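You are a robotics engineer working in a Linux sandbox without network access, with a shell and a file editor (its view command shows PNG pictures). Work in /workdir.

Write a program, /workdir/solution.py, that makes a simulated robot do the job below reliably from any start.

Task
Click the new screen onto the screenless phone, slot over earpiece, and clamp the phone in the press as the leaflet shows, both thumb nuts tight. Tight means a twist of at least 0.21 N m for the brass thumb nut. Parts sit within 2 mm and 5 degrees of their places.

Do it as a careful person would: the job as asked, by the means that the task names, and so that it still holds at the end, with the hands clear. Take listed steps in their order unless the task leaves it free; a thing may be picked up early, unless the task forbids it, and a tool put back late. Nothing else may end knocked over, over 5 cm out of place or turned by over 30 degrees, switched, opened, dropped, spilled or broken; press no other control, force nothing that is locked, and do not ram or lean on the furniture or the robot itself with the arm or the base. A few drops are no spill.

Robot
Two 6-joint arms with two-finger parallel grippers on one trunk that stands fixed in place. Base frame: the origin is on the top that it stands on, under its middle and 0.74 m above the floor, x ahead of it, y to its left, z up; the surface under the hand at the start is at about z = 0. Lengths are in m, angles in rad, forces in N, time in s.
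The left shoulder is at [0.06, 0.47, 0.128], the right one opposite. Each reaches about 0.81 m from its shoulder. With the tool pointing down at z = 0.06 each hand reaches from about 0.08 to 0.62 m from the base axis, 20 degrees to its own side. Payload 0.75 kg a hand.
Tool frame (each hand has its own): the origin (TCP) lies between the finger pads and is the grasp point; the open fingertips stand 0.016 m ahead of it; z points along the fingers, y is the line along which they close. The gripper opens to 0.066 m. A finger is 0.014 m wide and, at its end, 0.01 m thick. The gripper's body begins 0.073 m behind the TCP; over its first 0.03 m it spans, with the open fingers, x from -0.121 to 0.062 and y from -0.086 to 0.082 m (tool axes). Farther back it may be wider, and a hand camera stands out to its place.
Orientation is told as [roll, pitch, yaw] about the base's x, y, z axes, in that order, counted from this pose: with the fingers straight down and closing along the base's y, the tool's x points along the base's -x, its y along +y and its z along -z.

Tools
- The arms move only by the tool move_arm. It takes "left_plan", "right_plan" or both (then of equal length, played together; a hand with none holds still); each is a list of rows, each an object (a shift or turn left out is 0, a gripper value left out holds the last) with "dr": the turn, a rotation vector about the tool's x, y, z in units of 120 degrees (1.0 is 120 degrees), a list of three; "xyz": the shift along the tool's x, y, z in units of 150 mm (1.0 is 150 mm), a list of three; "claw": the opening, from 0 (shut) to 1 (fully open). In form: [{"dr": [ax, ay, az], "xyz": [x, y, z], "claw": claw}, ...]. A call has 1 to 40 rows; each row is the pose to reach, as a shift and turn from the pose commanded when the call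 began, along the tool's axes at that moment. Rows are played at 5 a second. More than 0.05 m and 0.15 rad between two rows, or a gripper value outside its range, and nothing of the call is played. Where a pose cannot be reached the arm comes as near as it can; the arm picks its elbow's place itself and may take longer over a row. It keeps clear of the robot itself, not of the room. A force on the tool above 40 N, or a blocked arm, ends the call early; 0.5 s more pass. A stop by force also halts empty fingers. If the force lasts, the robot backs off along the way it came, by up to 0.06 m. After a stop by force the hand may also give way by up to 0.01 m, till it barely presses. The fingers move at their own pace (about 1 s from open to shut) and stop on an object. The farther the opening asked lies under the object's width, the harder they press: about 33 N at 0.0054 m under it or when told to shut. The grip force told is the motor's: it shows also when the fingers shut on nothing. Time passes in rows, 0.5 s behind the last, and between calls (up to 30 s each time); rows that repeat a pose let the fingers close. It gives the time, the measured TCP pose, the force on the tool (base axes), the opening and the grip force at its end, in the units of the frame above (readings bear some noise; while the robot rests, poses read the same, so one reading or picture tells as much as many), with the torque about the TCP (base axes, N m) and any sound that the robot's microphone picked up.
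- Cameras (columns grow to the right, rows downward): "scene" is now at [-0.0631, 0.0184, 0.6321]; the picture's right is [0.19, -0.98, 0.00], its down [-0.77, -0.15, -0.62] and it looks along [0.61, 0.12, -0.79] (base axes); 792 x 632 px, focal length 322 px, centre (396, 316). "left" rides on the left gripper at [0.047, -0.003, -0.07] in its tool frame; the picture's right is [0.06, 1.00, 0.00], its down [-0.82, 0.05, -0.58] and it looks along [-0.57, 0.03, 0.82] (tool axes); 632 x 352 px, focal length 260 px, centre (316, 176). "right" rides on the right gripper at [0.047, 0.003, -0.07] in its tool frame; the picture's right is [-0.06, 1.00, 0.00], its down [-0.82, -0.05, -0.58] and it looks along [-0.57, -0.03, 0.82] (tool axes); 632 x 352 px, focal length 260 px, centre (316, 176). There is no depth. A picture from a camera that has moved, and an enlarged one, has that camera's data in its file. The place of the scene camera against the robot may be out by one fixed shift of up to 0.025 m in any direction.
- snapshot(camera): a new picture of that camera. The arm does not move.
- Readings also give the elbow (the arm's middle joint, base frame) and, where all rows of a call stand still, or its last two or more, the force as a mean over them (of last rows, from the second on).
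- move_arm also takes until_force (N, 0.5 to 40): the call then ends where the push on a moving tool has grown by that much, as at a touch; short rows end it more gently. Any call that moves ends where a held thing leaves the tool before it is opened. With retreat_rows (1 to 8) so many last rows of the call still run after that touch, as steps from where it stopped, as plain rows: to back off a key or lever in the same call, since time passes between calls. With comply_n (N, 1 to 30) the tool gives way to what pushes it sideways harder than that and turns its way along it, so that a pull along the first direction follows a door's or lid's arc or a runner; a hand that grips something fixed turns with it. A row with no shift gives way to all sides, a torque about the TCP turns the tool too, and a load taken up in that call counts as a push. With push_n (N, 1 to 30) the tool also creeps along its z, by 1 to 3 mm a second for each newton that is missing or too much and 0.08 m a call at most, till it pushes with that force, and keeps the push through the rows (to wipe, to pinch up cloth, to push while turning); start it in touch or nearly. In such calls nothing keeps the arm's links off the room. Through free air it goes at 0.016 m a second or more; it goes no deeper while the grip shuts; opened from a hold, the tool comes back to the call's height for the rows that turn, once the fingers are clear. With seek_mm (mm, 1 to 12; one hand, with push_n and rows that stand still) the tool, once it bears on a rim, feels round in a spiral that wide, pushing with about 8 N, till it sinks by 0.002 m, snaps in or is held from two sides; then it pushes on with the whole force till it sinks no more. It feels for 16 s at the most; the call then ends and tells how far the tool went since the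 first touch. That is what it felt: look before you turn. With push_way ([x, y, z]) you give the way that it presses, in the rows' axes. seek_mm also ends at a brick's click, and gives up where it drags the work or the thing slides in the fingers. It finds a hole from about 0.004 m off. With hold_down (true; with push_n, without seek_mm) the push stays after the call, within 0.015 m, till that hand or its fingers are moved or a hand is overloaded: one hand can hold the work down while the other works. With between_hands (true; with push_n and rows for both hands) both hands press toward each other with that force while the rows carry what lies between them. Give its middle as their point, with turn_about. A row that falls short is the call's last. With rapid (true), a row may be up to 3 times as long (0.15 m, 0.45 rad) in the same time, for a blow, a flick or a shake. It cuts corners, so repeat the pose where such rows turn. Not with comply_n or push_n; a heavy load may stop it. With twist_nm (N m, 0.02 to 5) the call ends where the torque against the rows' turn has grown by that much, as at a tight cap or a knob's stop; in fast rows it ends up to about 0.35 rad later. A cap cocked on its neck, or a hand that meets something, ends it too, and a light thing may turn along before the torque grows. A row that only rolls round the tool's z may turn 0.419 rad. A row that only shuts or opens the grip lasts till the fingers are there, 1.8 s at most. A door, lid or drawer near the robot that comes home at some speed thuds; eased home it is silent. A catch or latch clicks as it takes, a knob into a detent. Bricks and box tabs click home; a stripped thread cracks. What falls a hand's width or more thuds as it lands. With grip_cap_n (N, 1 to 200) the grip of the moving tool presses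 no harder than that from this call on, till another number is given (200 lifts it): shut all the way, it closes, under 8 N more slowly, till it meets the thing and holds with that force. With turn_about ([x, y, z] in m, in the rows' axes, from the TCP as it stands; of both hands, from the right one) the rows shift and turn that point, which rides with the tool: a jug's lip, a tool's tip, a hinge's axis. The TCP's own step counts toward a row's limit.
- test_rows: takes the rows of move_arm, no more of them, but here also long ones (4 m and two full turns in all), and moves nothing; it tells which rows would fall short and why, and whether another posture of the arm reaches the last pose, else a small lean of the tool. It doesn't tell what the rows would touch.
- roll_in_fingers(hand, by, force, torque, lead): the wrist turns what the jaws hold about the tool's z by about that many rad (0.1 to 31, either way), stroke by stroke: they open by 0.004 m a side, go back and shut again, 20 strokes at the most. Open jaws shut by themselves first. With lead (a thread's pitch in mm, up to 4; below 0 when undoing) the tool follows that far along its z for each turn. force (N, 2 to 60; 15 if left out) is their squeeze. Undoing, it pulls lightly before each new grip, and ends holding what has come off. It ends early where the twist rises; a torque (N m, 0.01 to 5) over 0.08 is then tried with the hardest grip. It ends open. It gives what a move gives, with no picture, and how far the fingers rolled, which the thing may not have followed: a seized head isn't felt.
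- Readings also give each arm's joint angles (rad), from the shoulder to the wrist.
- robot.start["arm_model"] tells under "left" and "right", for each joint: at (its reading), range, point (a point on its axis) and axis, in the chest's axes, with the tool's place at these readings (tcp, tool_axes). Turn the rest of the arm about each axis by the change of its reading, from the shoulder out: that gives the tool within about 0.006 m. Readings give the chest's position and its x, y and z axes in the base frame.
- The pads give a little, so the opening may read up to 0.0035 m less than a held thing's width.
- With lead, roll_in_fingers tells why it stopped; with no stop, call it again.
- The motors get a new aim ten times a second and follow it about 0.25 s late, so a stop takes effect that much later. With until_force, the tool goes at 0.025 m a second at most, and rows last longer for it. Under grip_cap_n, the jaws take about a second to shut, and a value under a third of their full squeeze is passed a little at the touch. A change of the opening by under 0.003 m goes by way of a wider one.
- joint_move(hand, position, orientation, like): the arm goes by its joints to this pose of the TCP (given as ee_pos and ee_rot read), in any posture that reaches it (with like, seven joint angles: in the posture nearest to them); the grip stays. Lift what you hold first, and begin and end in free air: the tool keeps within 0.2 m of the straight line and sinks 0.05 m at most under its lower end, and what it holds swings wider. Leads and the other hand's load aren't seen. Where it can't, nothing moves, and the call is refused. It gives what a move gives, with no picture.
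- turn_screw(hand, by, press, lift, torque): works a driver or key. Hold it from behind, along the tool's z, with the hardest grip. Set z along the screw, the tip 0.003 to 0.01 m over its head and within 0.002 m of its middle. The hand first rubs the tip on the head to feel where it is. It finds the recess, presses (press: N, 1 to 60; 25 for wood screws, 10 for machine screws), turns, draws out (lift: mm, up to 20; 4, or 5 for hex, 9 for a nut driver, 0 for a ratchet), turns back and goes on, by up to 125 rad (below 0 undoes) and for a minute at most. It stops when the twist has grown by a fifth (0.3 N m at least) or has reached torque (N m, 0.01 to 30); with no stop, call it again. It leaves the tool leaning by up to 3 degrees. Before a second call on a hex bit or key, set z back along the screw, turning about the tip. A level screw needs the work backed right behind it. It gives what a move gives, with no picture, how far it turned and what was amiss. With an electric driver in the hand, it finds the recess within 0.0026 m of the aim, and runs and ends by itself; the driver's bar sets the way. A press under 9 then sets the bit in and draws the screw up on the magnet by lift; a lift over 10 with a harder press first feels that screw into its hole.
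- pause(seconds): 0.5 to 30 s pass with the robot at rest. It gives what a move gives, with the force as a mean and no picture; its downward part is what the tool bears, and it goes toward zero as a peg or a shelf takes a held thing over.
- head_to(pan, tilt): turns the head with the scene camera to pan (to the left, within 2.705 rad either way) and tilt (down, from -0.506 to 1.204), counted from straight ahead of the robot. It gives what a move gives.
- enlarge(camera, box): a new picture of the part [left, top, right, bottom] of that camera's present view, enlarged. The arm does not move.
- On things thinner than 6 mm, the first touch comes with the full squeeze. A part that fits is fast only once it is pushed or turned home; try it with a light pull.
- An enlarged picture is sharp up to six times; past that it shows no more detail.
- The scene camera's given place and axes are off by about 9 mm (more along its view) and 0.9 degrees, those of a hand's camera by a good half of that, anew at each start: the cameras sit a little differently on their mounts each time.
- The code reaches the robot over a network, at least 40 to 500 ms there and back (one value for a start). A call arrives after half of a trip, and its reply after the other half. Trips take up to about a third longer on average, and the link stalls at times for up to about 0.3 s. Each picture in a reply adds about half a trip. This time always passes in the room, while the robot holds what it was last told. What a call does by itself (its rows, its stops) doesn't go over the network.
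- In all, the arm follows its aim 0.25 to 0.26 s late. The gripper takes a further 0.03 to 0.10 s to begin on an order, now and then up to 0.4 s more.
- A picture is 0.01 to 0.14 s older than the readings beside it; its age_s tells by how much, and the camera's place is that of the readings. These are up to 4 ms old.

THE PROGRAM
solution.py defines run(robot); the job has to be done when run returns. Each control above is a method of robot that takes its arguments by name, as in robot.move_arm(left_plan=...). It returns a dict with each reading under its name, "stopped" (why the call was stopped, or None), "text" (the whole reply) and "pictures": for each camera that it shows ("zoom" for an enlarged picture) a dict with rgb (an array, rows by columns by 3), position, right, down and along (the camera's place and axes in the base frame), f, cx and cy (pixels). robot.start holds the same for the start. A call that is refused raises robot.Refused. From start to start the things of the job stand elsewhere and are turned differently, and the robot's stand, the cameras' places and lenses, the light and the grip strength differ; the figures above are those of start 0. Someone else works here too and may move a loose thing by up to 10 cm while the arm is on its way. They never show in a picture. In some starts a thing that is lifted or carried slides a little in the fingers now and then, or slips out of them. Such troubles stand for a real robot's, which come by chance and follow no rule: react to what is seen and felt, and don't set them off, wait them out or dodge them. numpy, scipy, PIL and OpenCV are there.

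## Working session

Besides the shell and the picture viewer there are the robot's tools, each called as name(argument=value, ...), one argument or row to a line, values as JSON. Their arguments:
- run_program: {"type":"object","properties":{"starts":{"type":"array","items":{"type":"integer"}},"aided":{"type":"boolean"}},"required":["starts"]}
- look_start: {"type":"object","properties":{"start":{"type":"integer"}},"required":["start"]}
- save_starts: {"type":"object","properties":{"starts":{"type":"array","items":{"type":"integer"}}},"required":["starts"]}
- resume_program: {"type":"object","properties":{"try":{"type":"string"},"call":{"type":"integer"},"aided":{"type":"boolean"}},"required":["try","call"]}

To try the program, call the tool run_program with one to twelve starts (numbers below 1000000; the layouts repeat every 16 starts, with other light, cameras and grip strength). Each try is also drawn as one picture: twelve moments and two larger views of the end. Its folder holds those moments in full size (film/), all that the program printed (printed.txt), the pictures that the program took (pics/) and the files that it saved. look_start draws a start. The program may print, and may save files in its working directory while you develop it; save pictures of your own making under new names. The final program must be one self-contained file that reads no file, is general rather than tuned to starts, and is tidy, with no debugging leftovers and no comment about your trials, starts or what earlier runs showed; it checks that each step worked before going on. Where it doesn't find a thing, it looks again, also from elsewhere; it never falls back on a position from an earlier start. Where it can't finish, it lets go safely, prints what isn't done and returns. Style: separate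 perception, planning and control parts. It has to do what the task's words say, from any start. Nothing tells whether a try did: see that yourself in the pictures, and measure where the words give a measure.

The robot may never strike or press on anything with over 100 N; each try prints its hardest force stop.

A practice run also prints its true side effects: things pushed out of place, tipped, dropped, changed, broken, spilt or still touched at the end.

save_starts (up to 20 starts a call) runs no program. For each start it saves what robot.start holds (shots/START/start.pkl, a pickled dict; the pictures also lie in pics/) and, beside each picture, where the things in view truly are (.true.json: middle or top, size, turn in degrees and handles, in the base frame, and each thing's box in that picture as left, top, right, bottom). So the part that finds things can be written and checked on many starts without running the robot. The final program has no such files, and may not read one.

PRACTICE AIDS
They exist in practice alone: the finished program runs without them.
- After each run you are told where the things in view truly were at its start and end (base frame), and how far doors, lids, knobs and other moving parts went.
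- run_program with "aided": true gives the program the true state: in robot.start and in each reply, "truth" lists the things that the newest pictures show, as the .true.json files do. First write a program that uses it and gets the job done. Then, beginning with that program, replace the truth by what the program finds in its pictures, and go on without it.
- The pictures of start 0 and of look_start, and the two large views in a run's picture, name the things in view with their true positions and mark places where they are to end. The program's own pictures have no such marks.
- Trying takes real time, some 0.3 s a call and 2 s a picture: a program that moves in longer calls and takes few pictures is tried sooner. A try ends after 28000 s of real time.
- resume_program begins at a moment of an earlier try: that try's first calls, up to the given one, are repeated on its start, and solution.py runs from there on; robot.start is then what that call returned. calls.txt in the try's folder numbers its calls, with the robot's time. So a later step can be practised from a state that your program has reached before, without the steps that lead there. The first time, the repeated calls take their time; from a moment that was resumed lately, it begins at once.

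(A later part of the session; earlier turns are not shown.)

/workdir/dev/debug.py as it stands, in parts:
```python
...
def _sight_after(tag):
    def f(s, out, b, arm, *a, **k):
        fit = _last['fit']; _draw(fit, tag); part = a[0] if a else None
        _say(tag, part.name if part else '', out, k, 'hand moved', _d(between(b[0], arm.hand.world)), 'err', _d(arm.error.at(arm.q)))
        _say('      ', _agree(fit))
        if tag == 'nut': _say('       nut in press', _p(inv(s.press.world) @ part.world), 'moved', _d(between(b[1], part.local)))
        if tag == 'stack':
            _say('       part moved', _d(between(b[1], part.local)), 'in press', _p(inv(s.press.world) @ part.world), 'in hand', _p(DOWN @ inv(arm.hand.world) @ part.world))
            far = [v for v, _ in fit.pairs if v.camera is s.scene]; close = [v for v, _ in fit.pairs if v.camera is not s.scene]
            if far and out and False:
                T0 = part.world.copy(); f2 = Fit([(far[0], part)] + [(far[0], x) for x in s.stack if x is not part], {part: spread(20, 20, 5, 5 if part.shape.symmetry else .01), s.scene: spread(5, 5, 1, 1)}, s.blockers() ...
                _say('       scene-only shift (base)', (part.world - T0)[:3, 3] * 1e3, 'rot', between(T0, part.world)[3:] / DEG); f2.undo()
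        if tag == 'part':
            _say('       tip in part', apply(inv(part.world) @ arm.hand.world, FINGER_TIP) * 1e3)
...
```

```bash
cd /workdir; cat src/b_shapes.py; cat src/f_plan.py | head -60
```

```text
STUD_X, STUD_TOP, RIB_TOP = 84 * MM, 61 * MM, 14 * MM
THREAD_LEAD = 1.25 * MM / (2 * np.pi)
FINGER_TIP = np.array([4.0, 0, 15.8]) * MM
FULL_GAP = 66 * MM


def surround(colour, half_length, half_width, weight):
    """Patches that ask for another colour all round a rectangle."""
    x, y = half_length, half_width
    boxes = [(-x, x, y + 5, y + 9), (-x, x, -y - 9, -y - 5), (x + 5, x + 9, -y, y), (-x - 9, -x - 5, -y, y)]
    return [(colour, -weight / 4, *box) for box in boxes]


def press_shape():
    x, y = 111.65, 45.25
    s = Shape(2 * x, 2 * y, 14)
    s.frame(-x, x, -y, y, 13.3, (30, 14))
    s.frame(-x, x, -y, y, 0.5, (14, 6), weight=0.3)
    s.block(-x, x, -y, y, 0, 13.3)
    for k in (-1, 1):
        s.line((k * 133.5, -11.7, 5.5), (k * 133.5, 11.7, 5.5), 5)
        for j in (-1, 1):
            s.line((k * x, j * 11.7, 5.5), (k * 133.5, j * 11.7, 5.5), 4)
        s.ring(k * 124, 0, 8.8, 4.5, 10, weight=0.5)
        s.block(k * x, k * 133.5, -11.7, 11.7, 0, 5.4)
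        s.rod(k * 84, 0, 15, 58.8, 3.9, 16)
        s.ring(k * 84, 0, 13.8, 3.9, 12)
        s.ring(k * 84, 0, 43.6, 3.9, 12, weight=0.5)
        s.ring(k * 84, 0, 60.8, 2.9, 12)
        s.drum(k * 84, 0, 13.8, 58.8, 3.9)
    s.patches = [('grey', 1, -108, 108, -42, 42)] + surround('grey', 111, 45, 0.9)
    return s


def mould_shape():
    x, y, floor, wall = 96.9, 25.9, 7.7, 11.8
    s = Shape(2 * x, 2 * y, 8)
    s.block(-x, x, -y, y, 0, floor)
    for k in (-1, 1):
        s.ring(k * 84, 0, floor, 4.87, 16)
        for z, weight in ((floor, 1), (0.2, 0.4)):
            s.line((k * x, -y, z), (k * x, y, z), 10, weight=weight)
            s.line((-48.8, k * y, z), (48.8, k * y, z), 18, weight=weight)
            for j in (-1, 1):
                s.line((k * 65.7, j * y, z), (k * x, j * y, z), 6, weight=weight)
        for end in (64, 65.7):
            s.line((k * end, -30, wall), (k * end, 30, wall), 8, weight=0.5)
        s.block(k * 48.8, k * 65.7, -32.8, 32.8, 0, floor)
        s.block(k * 64, k * 65.7, -32.8, 32.8, 0, wall)
        for j in (-1, 1):
            s.line((k * 48.8, j * 32.8, wall), (k * 65.7, j * 32.8, wall), 4)
            s.line((k * 48.8, j * 32.8, 0.2), (k * 65.7, j * 32.8, 0.2), 4, weight=0.4)
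            s.line((k * 48.8, j * 31, wall), (k * 64, j * 31, wall), 3, weight=0.4)
            s.line((k * 48.8, j * y, floor), (k * 48.8, j * 30, floor), 2)
            s.block(k * 48.8, k * 65.7, j * 31, j * 32.8, 0, wall)
    s.patches = [('green', 1, -94, 94, -22, 22)] + surround('green', 97, 29, 0.5)
    return s


def slab_shape(x, y, top, colour):
    """The pad or the plate: a slab with a hole for each stud."""
    s = Shape(2 * x, 2 * y, top)
    s.frame(-x, x, -y, y, top - 0.3, (32, 12))
    s.frame(-x, x, -y, y, 0.25, (24, 8), weight=0.4)
    s.block(-x, x, -y, y, 0, top - 0.3)
    for k in (-1, 1):
        s.ring(k * 84, 0, top - 0.3, 4.85, 16)
    s.patches = [(colour, 1, 3 - x, x - 3, 3 - y, y - 3)] + surround(colour, x, y + 3, 0.8)
    return s


def phone_shape():
    """The open phone, with its earpiece toward -x."""
    x, y, floor = 62.45, 29.42, 5.5
    s = Shape(2 * x, 2 * y, floor, symmetry=2 * np.pi)
    s.frame(-x, x, -y, y, 6.7, (18, 8), LESS_RED, 0.5, corner=7.9)
    s.frame(-58.67, 58.67, -25.58, 25.58, floor, (18, 8), DARKER, 0.7, corner=4.7)
    s.frame(-22.05, 46.1, -20, 20, floor, (16, 10), LIGHTER)
    s.frame(-44.1, -30.1, -14, 14, floor, (4, 8), BLUER)
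    s.frame(-56.1, -51.1, -8, 8, floor, (1, 4), LIGHTER)
    s.ring(-53.6, 15, floor, 2.3, 8, LIGHTER)
    s.block(-x, x, -y, y, 0, floor, corner=7.9)
    s.patches = [('brass', 0.6, -42, -32, -12, 12), ('dim', 0.4, -19, 43, -17, 17), ('brass', -0.5, -24, 50, -22, 22),
                 ('brass', -0.3, -58, -50, -20, 20), ('dark', -0.2, -28, -25, -20, 20), ('dark', -0.2, 49, 55, -20, 20)]
    return s


def screen_shape():
    """The screen, with its slot toward -x."""
    x, y, top = 61, 28.13, 2
    s = Shape(2 * x, 2 * y, top, symmetry=2 * np.pi)
    s.frame(-x, x, -y, y, top, (18, 10), DARKER, 0.7, corner=7)
    s.frame(-45.76, 45.76, -25.3, 25.3, top, (20, 12), LIGHTER)
    s.frame(47.8, 57.7, -26.8, -15, top, (3, 3), REDDER)
    s.frame(-54.75, -51.9, -5.5, 5.5, top, (0, 3), LIGHTER)
    s.ring(-53.3, 14.9, top, 1.57, 6, LIGHTER)
    s.block(-x, x, -y, y, 0, top, corner=7)
    s.patches = [('dim', 0.35, -42, 42, -22, 22), ('white', 0.2, -58, -49, -24, -10), ('white', 0.2, 49, 58, -8, 24),
                 ('green', 0.25, 50, 56, -24, -16), ('green', -0.3, -58, 44, -24, 24), ('white', -0.2, -42, 42, -22, 22)]
    return s


def nut_shape():
    """A thumb nut: a wheel with a hub under it."""
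    s = Shape(30, 30, 16, symmetry=0)
    s.ring(0, 0, 15.55, 15, 40)
    s.ring(0, 0, 15.55, 4.35, 16)
    s.ring(0, 0, 4.2, 15, 32, weight=0.6)
    s.ring(0, 0, 0.1, 8.7, 24)
    s.ring(0, 0, 0.1, 4.35, 16)
    s.rod(0, 0, 5, 14.5, 15, 4, 0.5)
    s.drum(0, 0, 4.2, 15.55, 15)
    s.drum(0, 0, 0.1, 4.2, 8.7)
    s.patches = [('brass or glare', 1, -10, 10, -10, 10)] + surround('brass or glare', 15, 15, 0.7)
    return s


def mat_shape(x, y, rows, half_length):
    """A mat with its middle at x, y, and the raised blocks on which parts are laid out."""
    s = Shape()
    s.block(x - 115, x + 115, y - 125, y + 125, 0, 4)
    for row in rows:
        s.block(-half_length, half_length, row - 21.5, row + 21.5, 0, 14)
    return s


def robot_shape(shoulders):
    """The mast and the arms' feet."""
    s = Shape()
    s.drum(0, 0, 0, 800, 30)
    s.drum(0, 0, 0, 25, 60)
    for x, y, _ in shoulders:
        s.drum(x / MM, y / MM, 0, 180, 92)
        s.drum(x / MM, y / MM, 0, 20, 105)
    return s


def finger_shape(k):
    """The finger on the tool's side k (1 or -1), in the tool's axes with the gripper shut."""
    s = Shape()
    s.line((8, -k * 0.13, 15.85), (-0.84, -k * 0.2, 15.72), 10)
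    s.line((-0.84, -k * 0.2, 15.72), (-18.88, k * 4.73, -35), 30)
    s.line((8.82, k * 2.0, 15.84), (16.1, k * 17.4, -20), 30)
    s.line((2.4, k * 1.9, -1.3), (7.16, k * 4.15, -25), 12)
    return s


def blade_shape(k):
    """The room that a finger takes, a little widened."""
    s = Shape()
    s.hull([(x, k * y, z) for x, y, z in [(-1.5, -0.8, 16.5), (9.6, -0.8, 16.5), (-1.5, 2.8, 16.5), (9.6, 2.8, 16.5),
                                         (-27, 6, -55), (-27, 28, -55), (24, 6, -55), (24, 30, -55),
                                         (18, 20, -22), (-15, 20, -22)]])
    s.block(10, 27, k * 3, k * 27, -55, -30)
    s.block(-30, 28, k * 3, k * 45, -75, -55)
    return s


def gripper_shape():
    """The room that the gripper's body takes: rail, housing, camera and wrist."""
    s = Shape()
    s.block(-30, 30, -86, 86, -105, -73)
    s.block(-121, -30, -30, 30, -150, -73)
    s.hull([(x, y, z) for x, z in [(30, -82), (64, -58), (77, -77), (43, -101)] for y in (-22, 22)])
    s.block(-40, 40, -45, 45, -240, -105)
    return s


# =============================================================================
# Planning
# =============================================================================

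Move = namedtuple('Move', 'cost arm source grasp goal scrapes', defaults=[False])

# Of each part in the press: how high its underside lies when it is seated and when it enters its guide,
# and how high the things under the fingertips stand. Then how far the fingertips should reach below its
# underside for a firm hold, how closely it must be lined up, and its weight (N).
Handling = namedtuple('Handling', 'seat entry ledge depth play weight')
HANDLING = {name: Handling(*np.array(sizes) * MM, weight) for name, sizes, weight in [
    ('mould', (14.0, 61.0, 14.0, 3.0, 1.0), 1.0), ('phone', (22.0, 26.0, 14.0, 4.5, 0.85), 0.8),
    ('screen', (28.5, 29.5, 28.7, 6.5, 0.6), 0.2), ('pad', (29.5, 61.0, 29.5, 3.5, 1.0), 1.1),
    ('plate', (37.5, 61.0, 37.5, 2.5, 1.0), 3.0), ('nut', (55.3, 61.0, 47.5, -2.0, 0.9), 0.7)]}
PLATE_TOP = 47.5 * MM
LONGEST_STRETCH, TABLE_FRONT = 0.59, 0.53
TIP_CORNERS = FINGER_TIP + np.array([[-4.8, 0, 0], [4.8, 0, 0]]) * MM
FINGER_PAD = FINGER_TIP - (0, 0, 4 * MM)
WHEEL_MIDDLE = np.array([0, 0, 9.9]) * MM


def opening_for(part):
    return min(part.shape.width + 14 * MM, FULL_GAP)


def tool_over(yaw, lean, height, centre=FINGER_TIP):
    """The tool's pose with a point of it over the origin, and with the fingertips at a height."""
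    turn = flat(0, 0, 0, yaw) @ DOWN @ pose(turn=(0, lean, 0))
    return shifted(turn, (*-apply(turn, centre)[:2], height - apply(turn, TIP_CORNERS)[:, 2].min()))


def grasp_pose(part, yaw, lean, along, depth):
    """The tool's pose in a part's axes. A nut is held on the wrist's own axis."""
    return shifted(tool_over(yaw, lean, -depth, FINGER_TIP * (part.shape.symmetry > 0, 1, 1)), (along, 0, 0))


def is_upset(part):
    """Whether this is a nut that lies on its rim or on its back."""
    return not part.shape.symmetry and tilt_of(part.world) > 45 * DEG


def alike(part, T):
    """All poses in which a part lies just as it does at T."""
    return [T @ flat(0, 0, 0, yaw) for yaw in np.arange(0, 2 * np.pi - 0.01, part.shape.symmetry or 15 * DEG)]


def cloud(shape, spacing=7 * MM):
    """Points all over a shape's solids."""
    points = []
    for corners in shape.corners:
        for k, a in enumerate(corners):
            points += [np.linspace(a, b, int(norm(a - b) / spacing) + 2) for b in corners[:k]]
    return np.unique((np.vstack(points) / (3 * MM)).round(), axis=0) * 3 * MM


def finger_sweep(part, margin):
    """Points on the fingers all along their way from open to shut on a part, in the tool's axes."""
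    return np.array([(x, k * (gap / 2 + y), FINGER_TIP[2] - h)
                     for gap in np.linspace(part.shape.width, opening_for(part), 3) for k in (-1, 1)
                     for h in np.array([0, 8, 16, 28, 40]) * MM for y in (0.1 * h, 2.8 * MM + 0.45 * h + margin)
```

```bash
cd /workdir; for r in $(grep -l TURN runs/*/log.txt); do echo "== $r"; grep -E "nut in press|TURN" $r | sed -E 's/moved.*//; s/\| -?[0-9.]+ -?[0-9.]+ -?[0-9.]+\)//' | awk '{printf "%s; ", $0} END {print ""}' | sed -E 's/\[ *([0-9]+) +[0-9]+s\] +/\1:/g; s/nut in press //g; s/ z 47\.[0-9]+//g; s/\(0.8, False\)//g' | cut -c1-700; done
```

```text
== runs/038_start11/log.txt
255:(-84.0 0.2 55.7  ; 287:(-84.0 0.2 48.1  ; 316:(84.1 0.2 56.2  ; 344:(84.0 0.2 49.0  ; 350:TURN 1  0.07; 361:TURN 0  0.11; 379:TURN 1  0.36; 395:TURN 0  0.35; 405:TURN 1  0.35; 
== runs/038_start13/log.txt
315:(84.1 0.1 55.3  ; 344:(84.1 0.1 48.0  ; 430:(-83.9 0.1 56.0  ; 460:(-83.9 0.1 47.3  ; 476:TURN 1  0.26; 492:TURN 0  0.41; 507:TURN 1  0.42; 522:TURN 0  0.38; 
== runs/038_start14/log.txt
185:(-83.9 0.2 56.0  ; 213:(-83.9 0.2 48.1  ; 297:(84.1 0.2 56.5  ; 331:(84.1 0.2 49.0  ; 338:TURN 1  0.04; 348:TURN 0  0.03; 358:TURN 1  0.06; 369:TURN 0  0.08; 382:TURN 1  0.46; 391:TURN 0  0.45; 396:(84.1 0.2 48.8  ; 402:TURN 1 (0.8, True) 0.48; 
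== runs/038_start15/log.txt
178:(-83.9 0.2 56.3  ; 208:(-83.9 0.2 48.5  ; 275:(84.1 0.2 55.8  ; 304:(84.1 0.2 48.7  ; 319:TURN 1  0.34; 338:TURN 0  0.35; 350:TURN 1  0.36; 
```

```bash
cd /workdir; cat src/e_control.py
```

```text
# =============================================================================
# Control
# =============================================================================

DOWN = np.diag([-1.0, 1.0, -1.0, 1.0])
JOINTS = [0, 1, 3, 4, 5, 6]
WAIST, SHOULDER, FOREARM, PITCH, ROLL = 0, 1, 3, 4, 5
TRAVEL_HEIGHT = 0.115


class Chain:
    """The kinematics of one arm."""

    def __init__(self, start, side):
        model, chest = start['arm_model'][side], np.array(start['chest position'])
        self.at = np.array(model['at'])[JOINTS]
        self.limits = np.array(model['range'])[JOINTS]
        self.points = np.array(model['point'])[JOINTS] + chest
        self.axes = np.array(model['axis'])[JOINTS]
        self.axes /= np.linalg.norm(self.axes, axis=1, keepdims=True)
        self.home = pose(model['tcp'] + chest, Rotation.from_matrix(np.array(model['tool_axes']).T).as_rotvec())
        self.shoulder = self.points[SHOULDER]
        self.clockwise = -np.sign(self.axes[ROLL, 2])
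        self.wrist = apply(inv(self.home), self.points[PITCH])

    def forward(self, q):
        """The tool's pose and its Jacobian, in the tool's axes."""
        T, points, axes = np.eye(4), [], []
        for point, axis, angle in zip(self.points, self.axes, q - self.at):
            points.append(apply(T, point))
            axes.append(T[:3, :3] @ axis)
            turn = pose(turn=axis * angle)
            turn[:3, 3] = point - turn[:3, :3] @ point
            T = T @ turn
        T, axes = T @ self.home, np.array(axes)
        return T, np.vstack([(np.cross(axes, T[:3, 3] - points) @ T[:3, :3]).T, (axes @ T[:3, :3]).T])

    def pose(self, q):
        return self.forward(q)[0]

    def inverse(self, T, q=None):
        q = self.guess(T) if q is None else q.copy()
        for _ in range(30):
            now, J = self.forward(q)
            miss = between(now, T)
            if norm(miss) < 1e-6:
                break
            step = np.linalg.solve(J.T @ J + 1e-5 * np.eye(6), J.T @ miss)
            q += step * min(1, 0.4 / np.abs(step).max())
        return q

    def guess(self, T):
        """The start posture, with the waist and the roll turned toward a pose."""
        (x0, y0), (x1, y1) = (self.points[PITCH] - self.shoulder)[:2], (apply(T, self.wrist) - self.shoulder)[:2]
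        swing = wrap(np.arctan2(y1, x1) - np.arctan2(y0, x0))
        q = self.at.copy()
        q[WAIST] += swing * np.sign(self.axes[WAIST, 2])
        q[ROLL] = wrap(q[ROLL] - self.clockwise * (yaw_of(T) - yaw_of(self.home) - swing))
        return q

    def stretch(self, T):
        """The distance from the shoulder to the wrist with the tool at a pose."""
        return norm(apply(T, self.wrist) - self.shoulder)

    def radius(self, q):
        return norm((self.pose(q)[:3, 3] - self.shoulder)[:2])


class HandError:
    """Learns how the true hand differs from its reading: by joint offsets, a shift, and a local rest."""

    OFFSETS = np.array([0.012, 0.012, 0.012, 0.025, 0.025, 0.04])
    LOCAL, OLD, NEW = spread(2, 2, 0.7, 0.7), spread(1.5, 1.5, 0.6, 0.6), spread(0.02, 0.02, 0.01, 0.01)

    def __init__(self, chain):
        self.chain = chain
        self.places, self.errors, self.weights = [], [], None

    def describe(self, q):
        T, J = self.chain.forward(q)
        return q, np.c_[J * self.OFFSETS, np.vstack([T[:3, :3].T * 5 * MM, np.zeros((3, 3))])]

    def covariance(self, a, b):
        return a[1] @ b[1].T + np.exp(-(norm(a[0] - b[0]) / 0.5) ** 2) * np.diag(self.LOCAL ** 2)

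    def learn(self, q, error):
        older = [k for k, place in enumerate(self.places) if norm(place[0] - q) > 0.06][-25:]
        self.places = [self.places[k] for k in older] + [self.describe(q)]
        self.errors = [self.errors[k] for k in older] + [error]
        K = np.block([[self.covariance(a, b) for b in self.places] for a in self.places])
        noise = np.concatenate([self.OLD] * len(older) + [self.NEW])
        self.weights = np.linalg.solve(K + np.diag(noise ** 2), np.concatenate(self.errors))

    def at(self, q):
        if not self.places:
            return np.zeros(6)
        here = self.describe(q)
        return np.hstack([self.covariance(here, place) for place in self.places]) @ self.weights


class Arm:
    """Moves one soft arm so that its true hand comes to the pose asked for.

    The joints sag, stick and then jump. Each aim therefore leads its joint by
    the friction, and fine moves are repeated until the readings are right.
    """

    JUMP, BIAS = 0.002, np.array([3, 6, 6, 5, 5, 4]) * 1e-3
    PUSHING = 18.0

    def __init__(self, robot, side, sounds):
        self.robot, self.side, self.sounds = robot, side, sounds
        self.chain = Chain(robot.start, side)
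        self.error = HandError(self.chain)
        self.hand = Body('hand', gripper_shape())
        self.blades = [Body('blade', blade_shape(k), parent=self.hand) for k in (-1, 1)]
        self.bulk = [self.hand] + self.blades
        self.q = np.array(robot.start[side + '_joint angles'])[JOINTS]
        self.reply = None
        self.read(robot.start)
        self.aim, self.bias, self.load = self.q.copy(), np.zeros(6), 0.0
        self.camera = Body('camera', parent=self.hand)
        self.camera.put(camera_pose(robot.start['pictures'][side]))
        self.mount = self.camera.local
        self.finger_views = []
        self.calibrate_camera(View(robot.start['pictures'][side], self.camera))
        self.parked = False

    # ----- readings -----

    def read(self, reply):
        if reply is not self.reply:
            self.sounds += re.findall('[a-z]+', reply.get('heard') or '')
        self.reply = reply
        turn = Rotation.from_euler('xyz', reply[self.side + '_ee_rot']).as_rotvec()
        self.q = self.chain.inverse(pose(reply[self.side + '_ee_pos'], turn) @ DOWN,
                                    np.array(reply[self.side + '_joint angles'])[JOINTS])
        self.gap = reply[self.side + '_finger_gap']
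        self.hand.local = self.true_pose(self.q)
        for k, blade in zip((-1, 1), self.blades):
            blade.local = pose((0, k * self.gap / 2, 0))

    def true_pose(self, q):
        return moved(self.chain.pose(q), self.error.at(q))

    def joints_for(self, T, near=None):
        q = self.chain.inverse(T, near)
        for _ in range(3):
            q = self.chain.inverse(T @ inv(moved(np.eye(4), self.error.at(q))), q)
        return q

    def learn(self):
        """Take the hand's present, measured pose as true."""
        self.error.learn(self.q, between(self.chain.pose(self.q), self.hand.world))

    def picture(self):
        return View(self.robot.snapshot(camera=self.side)['pictures'][self.side], self.camera)

    def calibrate_camera(self, view):
        """Find how the camera sits on the hand, from the fingers that it sees."""
        fingers = [Body('finger', finger_shape(k), blade.local, self.hand) for k, blade in zip((-1, 1), self.blades)]
        self.finger_views += [(view, finger) for finger in fingers]
        self.camera.local = self.mount
        Fit(self.finger_views, {self.camera: spread(4.5, 5, 0.35, 0.35)}, []).search((4, 2, 1)).refine()

    # ----- moves -----

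    def sag(self, q):
        T = self.chain.pose(q)
        outward = (T[:3, 3] - self.chain.shoulder)[:2]
        lean = T[:2, 2] @ outward / norm(outward)
        shoulder = (42 + 6.5 * self.load) * norm(outward) - 2.5
        return np.array([0, shoulder, 8.5 + 0.8 * self.load, 0, 8 * lean, 0]) * 1e-3 + self.bias

    def friction(self, q):
        return np.array([2.3, 3.5 + 23 * self.chain.radius(q), 7.5, 3.5, 4, 4]) * 1e-3

    def command(self, control, **arguments):
        try:
            self.read(control(**arguments))
        except self.robot.Refused as refusal:
            raise Trouble('the %s arm refused a move (%s)' % (self.side, refusal))

    def play(self, aims, claw=None, **options):
        """Send joint aims as rows. Tells whether they ran to their end; a stop is a trouble unless the options ask for one."""
        self.parked = False
        for k in range(0, len(aims), 40):
            origin, rows = self.chain.pose(self.aim), []
            for aim in aims[k:k + 40]:
                step = between(origin, self.chain.pose(aim))
                rows.append({'xyz': (step[:3] / 0.15).tolist(), 'dr': (step[3:] / (120 * DEG)).tolist()})
            if claw is not None:
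                rows[0]['claw'] = claw
            self.command(self.robot.move_arm, **{self.side + '_plan': rows}, **options)
            self.aim = aim
            stop = self.reply['stopped'] or ('out of reach' in self.reply['text'] and 'out of reach')
            if stop:
                self.rest()
                demand(options, 'the %s arm was %s' % (self.side, stop.split(';')[0]))
                return False
        return True

    def move_by_joints(self, aim):
        """Set the aim outright. Rows only shift it."""
        T = self.chain.pose(aim)
        self.command(self.robot.joint_move, hand=self.side, position=T[:3, 3].tolist(),
                     orientation=Rotation.from_matrix((T @ DOWN)[:3, :3]).as_euler('xyz').tolist(),
                     like=list(self.reply[self.side + '_joint angles']))
        self.aim = aim

    def rest(self):
        """After a stop, whose place is not told: aim so that the arm stays where it is."""
        self.aim = self.q.copy()
        self.move_by_joints(self.q - self.sag(self.q))

    def spaced(self, aims, stride):
        """The aims with others between them, so that no row is too long."""
        out, last = [], self.aim
        for aim in aims:
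            step = between(self.chain.pose(last), self.chain.pose(aim))
            count = int(max(norm(step[:3]) / stride, norm(step[3:]) / 0.12, np.abs(aim - last).max() / 0.12)) + 1
            out += [last + (aim - last) * (k + 1) / count for k in range(count)]
            last = aim
        return out

    def follow(self, way, stride, claw=None, rest=True, **options):
        """Go along joint readings. At the end the aim lets the joints rest, unless they are to push on."""
        aims, anchor, sense = [], self.q, np.zeros(6)
        for q in way:
            moves = np.abs(q - anchor) > 0.0012
            sense, anchor = np.where(moves, np.sign(q - anchor), sense), np.where(moves, q, anchor)
            aims.append(q - self.sag(q) + sense * self.friction(q))
        last = way[-1] - self.sag(way[-1]) if rest else aims[-1]
        self.play(self.spaced(aims, stride) + [aims[-1], last], claw, **options)

    def line(self, start, target, stride):
        """Joint readings along the straight way from a posture to a pose."""
        origin, way = self.true_pose(start), [start]
        step = between(origin, target)
        count = int(max(norm(step[:3]) / stride, norm(step[3:]) / 0.1)) + 1
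        for k in range(count):
            way.append(self.joints_for(moved(origin, step * (k + 1) / count), way[-1]))
        return way[1:]

    def go(self, *targets, stride=14 * MM, **options):
        """Go straight to each pose in turn."""
        way = [self.q]
        for target in targets:
            way += self.line(way[-1], target, stride)
        self.follow(way[1:], 30 * MM, **options)

    def travel(self, *targets, claw=None, lack=lambda T: TRAVEL_HEIGHT - T[2, 3]):
        """Up, over the poses and clear of the mast, and down to the last. lack(pose) tells how much higher the way must lie."""
        def lifted(T):
            return raised(T, max(lack(T), 0))

        up = self.line(self.q, lifted(self.hand.world), 10 * MM)
        tops = [self.joints_for(lifted(T)) for T in targets]
        across = [up[-1]]
        for goal in [self.clear_of_mast(q) for q in across + tops] + tops[-1:]:
            across += list(np.linspace(across[-1], goal, int(np.abs(goal - across[-1]).max() / 0.02) + 2)[1:])
        across = [self.joints_for(lifted(self.true_pose(q)), q) for q in self.thinned(across)]
        self.follow(self.thinned([self.q] + up) + across + self.line(tops[-1], targets[-1], 20 * MM), 45 * MM, claw)

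    def thinned(self, way):
        """The way after its first posture, with as few rows as a calm pace allows."""
        out = [way[0]]
        for q, after in zip(way[1:], way[2:]):
            step = between(self.chain.pose(out[-1]), self.chain.pose(after))
            if norm(step[:3]) > 32 * MM or norm(step[3:]) > 0.115:
                out.append(q)
        return out[1:] + [way[-1]]

    def clear_of_mast(self, q):
        q = q.copy()
        while norm(self.chain.pose(q)[:2, 3]) < 0.21:
            q[WAIST] -= 0.02
        return q

    def park(self):
        """Go out of the way, to where the arm hides nothing."""
        if not self.parked:
            place = pose((0.3, self.chain.shoulder[1], 0.22)) @ DOWN
            if self.hand.world[2, 3] < 0.2:
                self.travel(place)
            self.move_by_joints(self.chain.inverse(place))
            self.parked = True

    def nudge(self, miss):
        """Lessen miss(q), a vector in m, with the joints that promise most for their jumps."""
        now = miss(self.q)
        J = np.array([miss(self.q + 1e-3 * unit) - now for unit in np.eye(6)]).T / 1e-3
        options = []
        for chosen in list(product((False, True), repeat=6))[1:]:
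            step, part = np.zeros(6), J[:, chosen]
            step[list(chosen)] = -np.linalg.solve(part.T @ part + 4e-4 * np.eye(sum(chosen)), part.T @ now)
            if np.all(np.abs(step[list(chosen)]) > 0.0013):
                options.append((norm(now + J @ step) ** 2 + norm(part * self.JUMP) ** 2, step))
        if options:
            step = min(options, key=lambda option: option[0])[1]
            goal = self.q + step
            self.follow([goal], 30 * MM)
            self.bias = np.clip(self.bias + 0.2 * (step != 0) * np.clip(self.q - goal, -0.005, 0.005), -self.BIAS, self.BIAS)

    def settle(self, miss, good, tries):
        """Nudge until good(miss) holds, but do not keep pushing on something."""
        for _ in range(tries):
            if good(miss(self.q)) or norm(self.reply[self.side + '_force']) > self.PUSHING:
                return
            self.nudge(miss)

    def by_shoulder(self, q, height):
        """The posture that lies higher by the shoulder's turn alone."""
        return q - np.eye(6)[SHOULDER] * height / self.chain.radius(q)

    def sink(self, depth, **options):
        """Go down by the shoulder alone, while the other joints stick where they are."""
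        self.follow([self.by_shoulder(self.q, -depth * k) for k in (0.3, 0.65, 1)], 30 * MM, **options)

    def wipe(self, shift, force):
        """Press down on what is just below, and keep pressing along a level shift."""
        way = self.line(self.q, shifted(self.hand.world, shift), max(3.5 * MM, norm(shift) / 26))
        down = -self.chain.pose(self.aim)[2, :3]
        self.follow([self.q] * 9 + way, 30 * MM, push_n=force, push_way=down.tolist())
        self.rest()

    @property
    def wound(self):
        """How far the wrist is rolled from its middle, clockwise from above."""
        return self.chain.clockwise * self.q[ROLL]

    @property
    def roll_lag(self):
        """How far the wrist's roll trails its aim, clockwise from above."""
        return self.chain.clockwise * self.aim[ROLL] - self.wound

    def roll_to(self, angle, gap=None, **options):
        """Turn the hand about its own axis, after opening to a gap if one is given. Tells whether it got there."""
        turn = np.eye(6)[ROLL] * (self.chain.clockwise * angle - self.aim[ROLL])
        aims = list(np.linspace(self.aim, self.aim + turn, int(norm(turn) / 0.4) + 2))
        return self.play(aims if gap else aims[1:], gap and gap / FULL_GAP, **options)

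    def grip(self, gap):
        """Open to a gap, or shut with 0."""
        self.play([self.aim], claw=min(gap / FULL_GAP, 1.0))
```

```bash
cd /workdir; ls runs | tr '\n' ' '; echo; grep -l -E "step 8" runs/*/log.txt; grep -H "heard" runs/*/log.txt | cut -c1-120 | grep -v "038_" | tail -40
```

```text
002_start0 003_start0 004_start0 005_start0 006_start0 007_start0 007_start8 008_start0 009_start0 010_start0 011_start0 011_start5 012_start0 013_start0 014_start0 015_start0 016_start0 017_start0 018_start0 019_start0 020_start0 021_start0 022_start0 023_start0 024_start0 025_start0 026_start0 027_start0 028_start0 029_start1 029_start2 029_start3 029_start4 030_start1 031_start4 031_start6 032_start6 033_start6 034_start12 034_start7 035_start12 035_start7 036_start10 036_start9 038_start11 038_start13 038_start14 038_start15 
runs/038_start11/log.txt
runs/038_start13/log.txt
runs/038_start14/log.txt
runs/038_start15/log.txt
runs/035_start12/log.txt:[144  513s]     move_arm stopped: None ['heard: snap']
runs/036_start10/log.txt:[185  573s]     move_arm stopped: None ['heard: snap']
runs/036_start9/log.txt:[341 1168s]     move_arm stopped: None ['heard: snap']
runs/036_start9/log.txt:[823 2604s]     move_arm stopped: None ['heard: pop']
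```

```bash
cd /workdir; ls runs/029_start1 runs/031_start4| grep -v fit_ | head -30; grep -il "snap\b" runs/*/printed.txt | head -30; grep -i -H -E "heard|pop" runs/0[12]*/printed.txt runs/03[0-3]*/printed.txt | cut -c1-160 | tail -40
```

```text
runs/029_start1:
calls.txt
film
film.png
log.pkl
pics
printed.txt
solution.py
state_1.pkl
state_2.pkl
state_3.pkl
state_4.pkl
state_5.pkl
state_6.pkl
state_7.pkl
state_8.pkl
state_9.pkl

runs/031_start4:
calls.txt
film
film.png
log.pkl
pics
printed.txt
solution.py
state_1.pkl
state_2.pkl
state_3.pkl
state_4.pkl
runs/013_start0/printed.txt
runs/014_start0/printed.txt
runs/018_start0/printed.txt
runs/022_start0/printed.txt
runs/024_start0/printed.txt
runs/025_start0/printed.txt
runs/026_start0/printed.txt
runs/027_start0/printed.txt
runs/028_start0/printed.txt
runs/029_start1/printed.txt
runs/029_start2/printed.txt
runs/029_start3/printed.txt
runs/031_start4/printed.txt
runs/035_start12/printed.txt
runs/036_start10/printed.txt
runs/036_start9/printed.txt
runs/038_start11/printed.txt
runs/038_start13/printed.txt
runs/038_start14/printed.txt
runs/038_start15/printed.txt
runs/024_start0/printed.txt:[513  448s] SMALL right 1 wound 0.060 lag 0.020 torque 0.07 heard None F [0.4, 0.1, 0.5] gap 29.0
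runs/024_start0/printed.txt:[514  449s] SMALL right 2 wound 0.224 lag 0.016 torque 0.08 heard None F [2.2, 2.4, -0.1] gap 28.7
runs/024_start0/printed.txt:[527  471s] SMALL left 0 wound -0.097 lag 0.017 torque 0.05 heard None F [1.7, -2.9, -2.3] gap 28.5
runs/024_start0/printed.txt:[528  472s] SMALL left 1 wound 0.065 lag 0.015 torque 0.08 heard None F [2.1, -2.4, -0.1] gap 28.5
runs/024_start0/printed.txt:[529  473s] SMALL left 2 wound 0.226 lag 0.014 torque 0.07 heard None F [1.4, -0.9, -0.7] gap 28.4
runs/024_start0/printed.txt:[542  496s] SMALL right 0 wound -0.099 lag 0.019 torque 0.09 heard None F [1.5, 1.0, 0.4] gap 28.6
runs/024_start0/printed.txt:[543  497s] SMALL right 1 wound 0.063 lag 0.017 torque 0.12 heard None F [1.0, 1.8, 1.3] gap 28.4
runs/024_start0/printed.txt:[544  499s]     move_arm stopped: None ['heard: snap']
runs/024_start0/printed.txt:[544  499s] SMALL right 2 wound 0.203 lag 0.037 torque 0.34 heard snap F [0.3, -0.7, 0.7] gap 28.4
runs/024_start0/printed.txt:[545  500s]     move_arm stopped: None ['heard: pop']
runs/024_start0/printed.txt:[557  521s] SMALL left 0 wound -0.092 lag 0.012 torque 0.1 heard None F [-0.3, 0.3, 0.0] gap 28.3
runs/024_start0/printed.txt:[558  522s] SMALL left 1 wound 0.063 lag 0.017 torque 0.06 heard None F [-0.4, -0.8, -0.2] gap 28.3
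runs/024_start0/printed.txt:[559  523s] SMALL left 2 wound 0.221 lag 0.019 torque 0.1 heard None F [-0.5, 0.4, 0.2] gap 28.3
runs/024_start0/printed.txt:[570  539s]     move_arm stopped: None ['heard: snap']
runs/024_start0/printed.txt:[570  539s] SMALL left 0 wound -0.102 lag 0.022 torque 0.17 heard snap F [0.2, 0.9, 3.7] gap 28.7
runs/024_start0/printed.txt:[571  540s] SMALL left 1 wound 0.039 lag 0.041 torque 0.32 heard None F [-1.0, 1.0, -0.6] gap 28.8
runs/024_start0/printed.txt:None ['snap', 'pop', 'snap', 'pop', 'snap']
runs/025_start0/printed.txt:P None ['snap', 'pop', 'snap', 'pop', 'snap']
runs/027_start0/printed.txt:[137  298s]     move_arm stopped: None ['heard: snap']
runs/028_start0/printed.txt:[221  193s]     move_arm stopped: None ['heard: pop']
runs/028_start0/printed.txt:[228  206s]     move_arm stopped: None ['heard: snap']
runs/028_start0/printed.txt:[229  207s]     move_arm stopped: None ['heard: pop']
runs/028_start0/printed.txt:[233  214s]     move_arm stopped: None ['heard: snap']
runs/028_start0/printed.txt:P push 0.07 54.5/-0.2 50.7/-1.0 48.0/0.5 46.0/4.4 **pop** 45.8/7.5 45.6/14.8 45.5/17.4 45.6/22.6 45.6/26.0 45.5/29.2 45.4/32.7 **sna
runs/028_start0/printed.txt:[251  258s]     move_arm stopped: None ['heard: pop']
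runs/028_start0/printed.txt:[256  269s]     move_arm stopped: None ['heard: snap']
runs/028_start0/printed.txt:P push 0 61.3/-0.1 59.5/-1.1 59.1/2.3 52.0/-0.3 48.6/-0.3 48.1/3.6 48.1/6.2 48.0/11.2 48.0/13.9 48.0/18.1 47.6/19.8 **pop** 47.5/23.
runs/028_start0/printed.txt:[272  304s]     move_arm stopped: None ['heard: pop']
runs/028_start0/printed.txt:P push 0.092 58.8/0.6 58.6/-0.4 58.5/0.9 56.5/0.2 53.3/1.3 49.6/1.0 48.2/0.9 46.0/2.5 45.3/6.7 **pop** 44.5/11.3 44.2/14.3 44.1/15.6
runs/028_start0/printed.txt:[291  348s]     move_arm stopped: None ['heard: snap']
runs/028_start0/printed.txt:[292  349s]     move_arm stopped: None ['heard: pop']
runs/028_start0/printed.txt:P push 0 60.0/-1.5 60.0/0.8 57.7/0.9 52.1/-1.1 51.2/3.6 **snap** 50.9/6.4 **pop** 50.8/10.5 50.8/15.2 50.8/18.5 50.8/22.5 50.9/24.9 
runs/028_start0/printed.txt:[303  372s]     move_arm stopped: None ['heard: snap']
runs/028_start0/printed.txt:P ['snap', 'pop', 'snap', 'pop', 'snap', 'pop', 'snap', 'pop', 'snap', 'pop', 'snap']
runs/029_start1/printed.txt:[112  460s]     move_arm stopped: stopped in row 11 (right hand): the held thing left the tool; the commanded pose is now the measur
runs/029_start1/printed.txt:[177  698s]     move_arm stopped: stopped in row 16 (right hand): the held thing left the tool; the commanded pose is now the measur
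runs/029_start1/printed.txt:[217  892s]     move_arm stopped: None ['heard: snap']
runs/029_start2/printed.txt:[ 87  440s]     move_arm stopped: None ['heard: snap']
runs/029_start3/printed.txt:[ 98  445s]     move_arm stopped: None ['heard: snap']
runs/031_start4/printed.txt:[ 88  436s]     move_arm stopped: None ['heard: snap']
```

```bash
cd /workdir; grep -E "^P " runs/028_start0/printed.txt | cut -c1-600; for r in 029_start1 029_start2 029_start3 031_start4; do echo == $r; grep -E "twist|TURN|nut in press" runs/$r/printed.txt | sed -E 's/moved.*//; s/\| -?[0-9.]+ -?[0-9.]+ -?[0-9.]+\)//; s/wound.*//' | awk '{printf "%s; ", $0} END {print ""}' | sed -E 's/\[ *([0-9]+) +[0-9]+s\] +/\1:/g; s/nut in press //g; s/ z 47\.[0-9]+//g; s/\(0.8, False\)//g; s/twist //g' | cut -c1-1200; done
```

```text
P   TRUTH    [('screenles', -90.0, 0, [0.022, 0.029]), ('black pre', -90.0, 0, [0.03, 0.038]), ('red press', -90.0, 0, [0.038, 0.048]), ('new white', -90.0, 0, [0.028, 0.03])]
P   TRUTH    [('screenles', -90.0, 0, [0.022, 0.029]), ('black pre', -90.0, 0, [0.029, 0.037]), ('red press', -90.0, 0, [0.037, 0.047]), ('new white', -90.0, 0, [0.028, 0.03])]
P push 0 55.0/1.2 54.1/1.5 51.5/1.6 47.5/0.8 47.3/4.9 47.1/9.3 47.0/14.6 46.8/18.7 46.7/20.6 46.7/22.9 46.6/26.5 46.5/28.3 46.6/21.0 46.8/13.1 47.2/7.1 tip [-1.61 -0.53 46.92]
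P up None
P   TRUTH    [('screenles', -90.0, 0, [0.022, 0.029]), ('black pre', -90.0, 0, [0.03, 0.038]), ('red press', -90.0, 0, [0.038, 0.048]), ('new white', -90.0, 0, [0.028, 0.03])]
P   TRUTH    [('screenles', -90.0, 0, [0.022, 0.029]), ('black pre', -90.0, 0, [0.028, 0.038]), ('red press', -90.0, 0, [0.036, 0.048]), ('new white', -90.0, 0, [0.027, 0.03])]
P push 0.07 54.5/-0.2 50.7/-1.0 48.0/0.5 46.0/4.4 **pop** 45.8/7.5 45.6/14.8 45.5/17.4 45.6/22.6 45.6/26.0 45.5/29.2 45.4/32.7 **snap** 45.4/35.2 **pop** 46.5/0.9 45.9/9.4 46.5/-0.2 **snap** tip [69.59 -1.56 46.13]
P up None
P   TRUTH    [('screenles', -90.0, 0, [0.022, 0.029]), ('black pre', -90.0, 0, [0.03, 0.038]), ('red press', -90.0, 0, [0.038, 0.048]), ('new white', -90.0, 0, [0.028, 0.03])]
P   TRUTH    [('screenles', -90.0, 0, [0.022, 0.029]), ('black pre', -90.0, 0, [0.029, 0.037]), ('red press', -90.0, 0, [0.037, 0.047]), ('new white', -90.0, 0, [0.027, 0.029])]
P push 0 61.3/-0.1 59.5/-1.1 59.1/2.3 52.0/-0.3 48.6/-0.3 48.1/3.6 48.1/6.2 48.0/11.2 48.0/13.9 48.0/18.1 47.6/19.8 **pop** 47.5/23.9 47.7/18.1 47.9/9.7 48.4/3.0 **snap** tip [-1.48  0.01 48.08]
P up None
P   TRUTH    [('screenles', -90.0, 0, [0.022, 0.029]), ('black pre', -90.0, 0, [0.03, 0.038]), ('red press', -90.0, 0, [0.038, 0.048]), ('new white', -90.0, 0, [0.028, 0.03])]
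P   TRUTH    [('screenles', -90.0, 0, [0.022, 0.029]), ('black pre', -90.0, 3, [0.027, 0.046]), ('red press', -90.0, 3, [0.034, 0.056]), ('new white', -90.0, 0, [0.027, 0.03])]
P push 0.092 58.8/0.6 58.6/-0.4 58.5/0.9 56.5/0.2 53.3/1.3 49.6/1.0 48.2/0.9 46.0/2.5 45.3/6.7 **pop** 44.5/11.3 44.2/14.3 44.1/15.6 44.1/10.8 44.7/4.6 46.3/-1.4 tip [90.06 16.55 45.92]
P up None
P   TRUTH    [('screenles', -90.0, 0, [0.022, 0.029]), ('black pre', -90.0, 3, [0.028, 0.045]), ('red press', -90.0, 3, [0.036, 0.055]), ('new white', -90.0, 0, [0.028, 0.03])]
P   TRUTH    [('screenles', -90.0, 0, [0.022, 0.029]), ('black pre', -90.0, 3, [0.027, 0.045]), ('red press', -90.0, 3, [0.035, 0.055]), ('new white', -90.0, 0, [0.027, 0.03])]
P push 0 60.0/-1.5 60.0/0.8 57.7/0.9 52.1/-1.1 51.2/3.6 **snap** 50.9/6.4 **pop** 50.8/10.5 50.8/15.2 50.8/18.5 50.8/22.5 50.9/24.9 50.9/29.0 51.0/20.4 51.1/11.8 51.3/3.8 tip [-2.33  0.07 51.01]
P up snap
P   TRUTH    [('screenles', -90.0, 0, [0.022, 0.029]), ('black pre', -90.0, 3, [0.028, 0.045]), ('red press', -90.0, 3, [0.036, 0.055]), ('new white', -90.0, 0, [0.028, 0.03])]
P ['snap', 'pop', 'snap', 'pop', 'snap', 'pop', 'snap', 'pop', 'snap', 'pop', 'snap']
== 029_start1
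310:(-84.1 0.1 55.7  ; 364:(-84.0 -0.0 48.0  ; 393:(84.1 -0.1 55.8  ; 461:(84.1 -0.0 47.8  ; 470:0.02 ; 471:0.04 ; 472:0.04 ; 473:0.01 ; 475:TURN 0 (0.68,) 0.04; 482:0.04 ; 483:0.04 ; 484:0.04 ; 485:0.04 ; 487:TURN 1 (0.68,) 0.04; 495:0.02 ; 496:0.04 ; 497:0.02 ; 498:0.04 ; 500:TURN 0 (0.68,) 0.04; 507:0.07 ; 508:0.05 ; 509:0.08 ; 510:0.05 ; 512:TURN 1 (0.68,) 0.08; 521:0.09 ; 522:0.05 ; 523:0.09 ; 524:0.10 ; 526:TURN 0 (0.68,) 0.10; 536:0.10 ; 537:0.08 ; 538:0.09 ; 539:0.14 ; 541:TURN 1 (0.68,) 0.14; 546:(-84.0 0.2 48.2  ; 552:0.17 ; 553:0.21 ; 554:0.20 ; 555:0.20 ; 556:0.23 ; 557:0.21 ; 558:0.22 ; 559:0.20 ; 560:0.24 ; 561:0.21 ; 562:0.23 ; 563:0.21 ; 564:0.23 ; 565:0.24 ; 566:0.23 ; 567:0.26 ; 568:0.26 ; 569:0.25 ; 570:0.25 ; 571:0.23 ; 572:0.27 ; 573:0.28 ; 574:0.27 ; 575:0.30 ; 576:0.28 ; 577:0.25 ; 578:0.33 ; 579:0.26 ; 580:0.24 ; 581:0.24 ; 582:0.18 ; 583:0.16 ; 584:0.13 ; 585:0.16 ; 586:0.26 ; 587:0.30 ; 589:TURN 0 (0.68,) 0.33; 594:(84.1 0.1 48.1  ; 599:0.30 ; 600:0.28 ; 601:0.28 ; 602:0.26 ; 603:0.28 ; 604:0.31 ; 605:0.30 ; 606:0.30 ; 607:0.33 ; 608:0.32 ; 609:0.33 ; 610:0.33 ; 611:0.33 ; 612:0.35 ; 613:0.34 ; 614:0.38 ; 616:TURN 1 (0.68,) 0.38; 626:0.34 ; 627:0.33 ; 628:
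== 029_start2
220:(83.9 -0.1 55.5  ; 286:(84.0 -0.2 47.7  ; 327:(-84.0 -0.0 55.2  ; 383:(-84.0 0.1 48.0  ; 389:0.04 ; 390:0.04 ; 391:0.04 ; 392:0.05 ; 394:TURN 0 (0.68,) 0.05; 400:0.03 ; 401:0.00 ; 402:0.05 ; 403:0.00 ; 405:TURN 1 (0.68,) 0.05; 411:0.06 ; 412:0.04 ; 413:0.02 ; 414:0.04 ; 416:TURN 0 (0.68,) 0.06; 424:0.05 ; 425:0.05 ; 426:0.06 ; 427:0.09 ; 429:TURN 1 (0.68,) 0.09; 436:0.05 ; 437:0.03 ; 438:0.07 ; 439:0.06 ; 441:TURN 0 (0.68,) 0.07; 452:0.04 ; 453:0.03 ; 454:0.03 ; 455:0.05 ; 457:TURN 1 (0.68,) 0.05; 460:(83.9 -0.1 47.5  ; 465:0.08 ; 466:0.08 ; 467:0.08 ; 468:0.09 ; 470:TURN 0 (0.68,) 0.09; 473:(-83.9 0.0 47.4  ; 479:0.08 ; 480:0.19 ; 481:0.14 ; 482:0.08 ; 484:TURN 1 (0.68,) 0.19; 489:0.13 ; 490:0.27 ; 491:0.29 ; 492:0.30 ; 493:0.31 ; 494:0.35 ; 495:0.33 ; 496:0.34 ; 497:0.39 ; 499:TURN 0 (0.68,) 0.39; 508:0.12 ; 509:0.35 ; 510:0.31 ; 511:0.36 ; 512:0.32 ; 513:0.33 ; 514:0.31 ; 515:0.32 ; 516:0.37 ; 518:TURN 1 (0.68,) 0.37; 528:0.03 ; 530:TURN 0 (0.05,) 0.03; 536:0.13 ; 538:TURN 1 (0.05,) 0.13; 544:0.31 ; 545:0.32 ; 546:0.34 ; 547:0.39 ; 549:TURN 0 (0.68,) 0.39; 560:0.29 ; 561:0.31 ; 562:0.26 ; 563:0.28 ; 564:0.25 ; 565:0.25 ; 566:0.26 ; 567:0.18 ; 568:0.19 ; 569:0.18 ; 570:0.14 ;
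== 029_start3
199:(84.2 0.3 55.0  ; 
== 031_start4
164:(-83.9 0.3 56.4  ; 192:(-83.9 0.3 48.6  ; 214:(84.1 0.3 56.5  ; 242:(84.1 0.3 48.9  ; 245:0.06 ; 246:0.05 ; 247:0.09 ; 248:TURN 1  0.09; 254:0.08 ; 255:0.10 ; 256:0.10 ; 257:TURN 0  0.10; 262:0.12 ; 263:0.20 ; 264:0.23 ; 265:0.20 ; 266:0.16 ; 267:0.09 ; 268:0.27 ; 269:0.29 ; 270:0.34 ; 271:0.37 ; 273:TURN 1  0.37; 279:0.06 ; 280:0.30 ; 281:0.28 ; 282:0.25 ; 283:0.28 ; 284:0.26 ; 285:0.27 ; 286:0.28 ; 287:0.30 ; 288:0.27 ; 289:0.29 ; 290:0.32 ; 292:TURN 0  0.32; 297:0.37 ; 299:TURN 1  0.37; 
```

```bash
cd /workdir; ls dev; grep -n "push" dev/exp*.py 2>/dev/null | head; sed -n '/def experiment/,$p' runs/028_start0/solution.py | head -80
```

```text
P.pkl
__pycache__
base.py
brief.sh
debug.py
drops.py
exp1.py
exp10.py
exp11.py
exp12.py
exp13.py
exp14.py
exp15.py
exp16.py
exp17.py
exp18.py
exp2.py
exp3.py
exp4.py
exp5.py
exp6.py
exp7.py
exp8.py
exp9.py
fingerP.pkl
fingers_dev.py
kin.py
m.py
mk.sh
mont.py
off.py
parfit.py
plan_all.py
seg.sh
shapes_dev.py
t1.py
t2.py
t3.py
t4.py
t5.py
t6.py
tw.sh
util.py
dev/exp14.py:4:def push(job,along,n,step,stop=True):
dev/exp14.py:13:    print('P push',along,' '.join(out), 'tip', apply(inv(b.screen.world)@arm.hand.world,FINGER_TIP)*1e3)
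dev/exp14.py:18:    push(job,0,12,2*MM)
dev/exp14.py:19:    push(job,0.025,14,2.5*MM)
dev/exp14.py:20:    push(job,0.054,14,2.5*MM)
dev/exp14.py:21:    push(job,0.054,10,2.5*MM)
dev/exp14.py:22:    push(job,0,12,2*MM)
dev/exp14.py:23:    push(job,-0.054,14,2.5*MM)
dev/exp14.py:24:    push(job,-0.025,14,2.5*MM)
dev/exp14.py:25:    push(job,0,12,2*MM)
def experiment(job):
    b=job.bench; arm=job.arms[0]; job.handler.make_room_for(arm); tr(job,arm)
    arm.travel(raised(level_over(b.press,37.5*MM)@grasp_pose(b.plate,np.pi,0,0,10*MM),25*MM),claw=0.0)
    push(job,0,12,3.5*MM)
    push(job,0.070,12,3.5*MM)
    push(job,0,12,3.5*MM)
    push(job,0.092,12,2.5*MM,0.018)
    push(job,0,12,3.5*MM)
    print('P',job.sounds)
```

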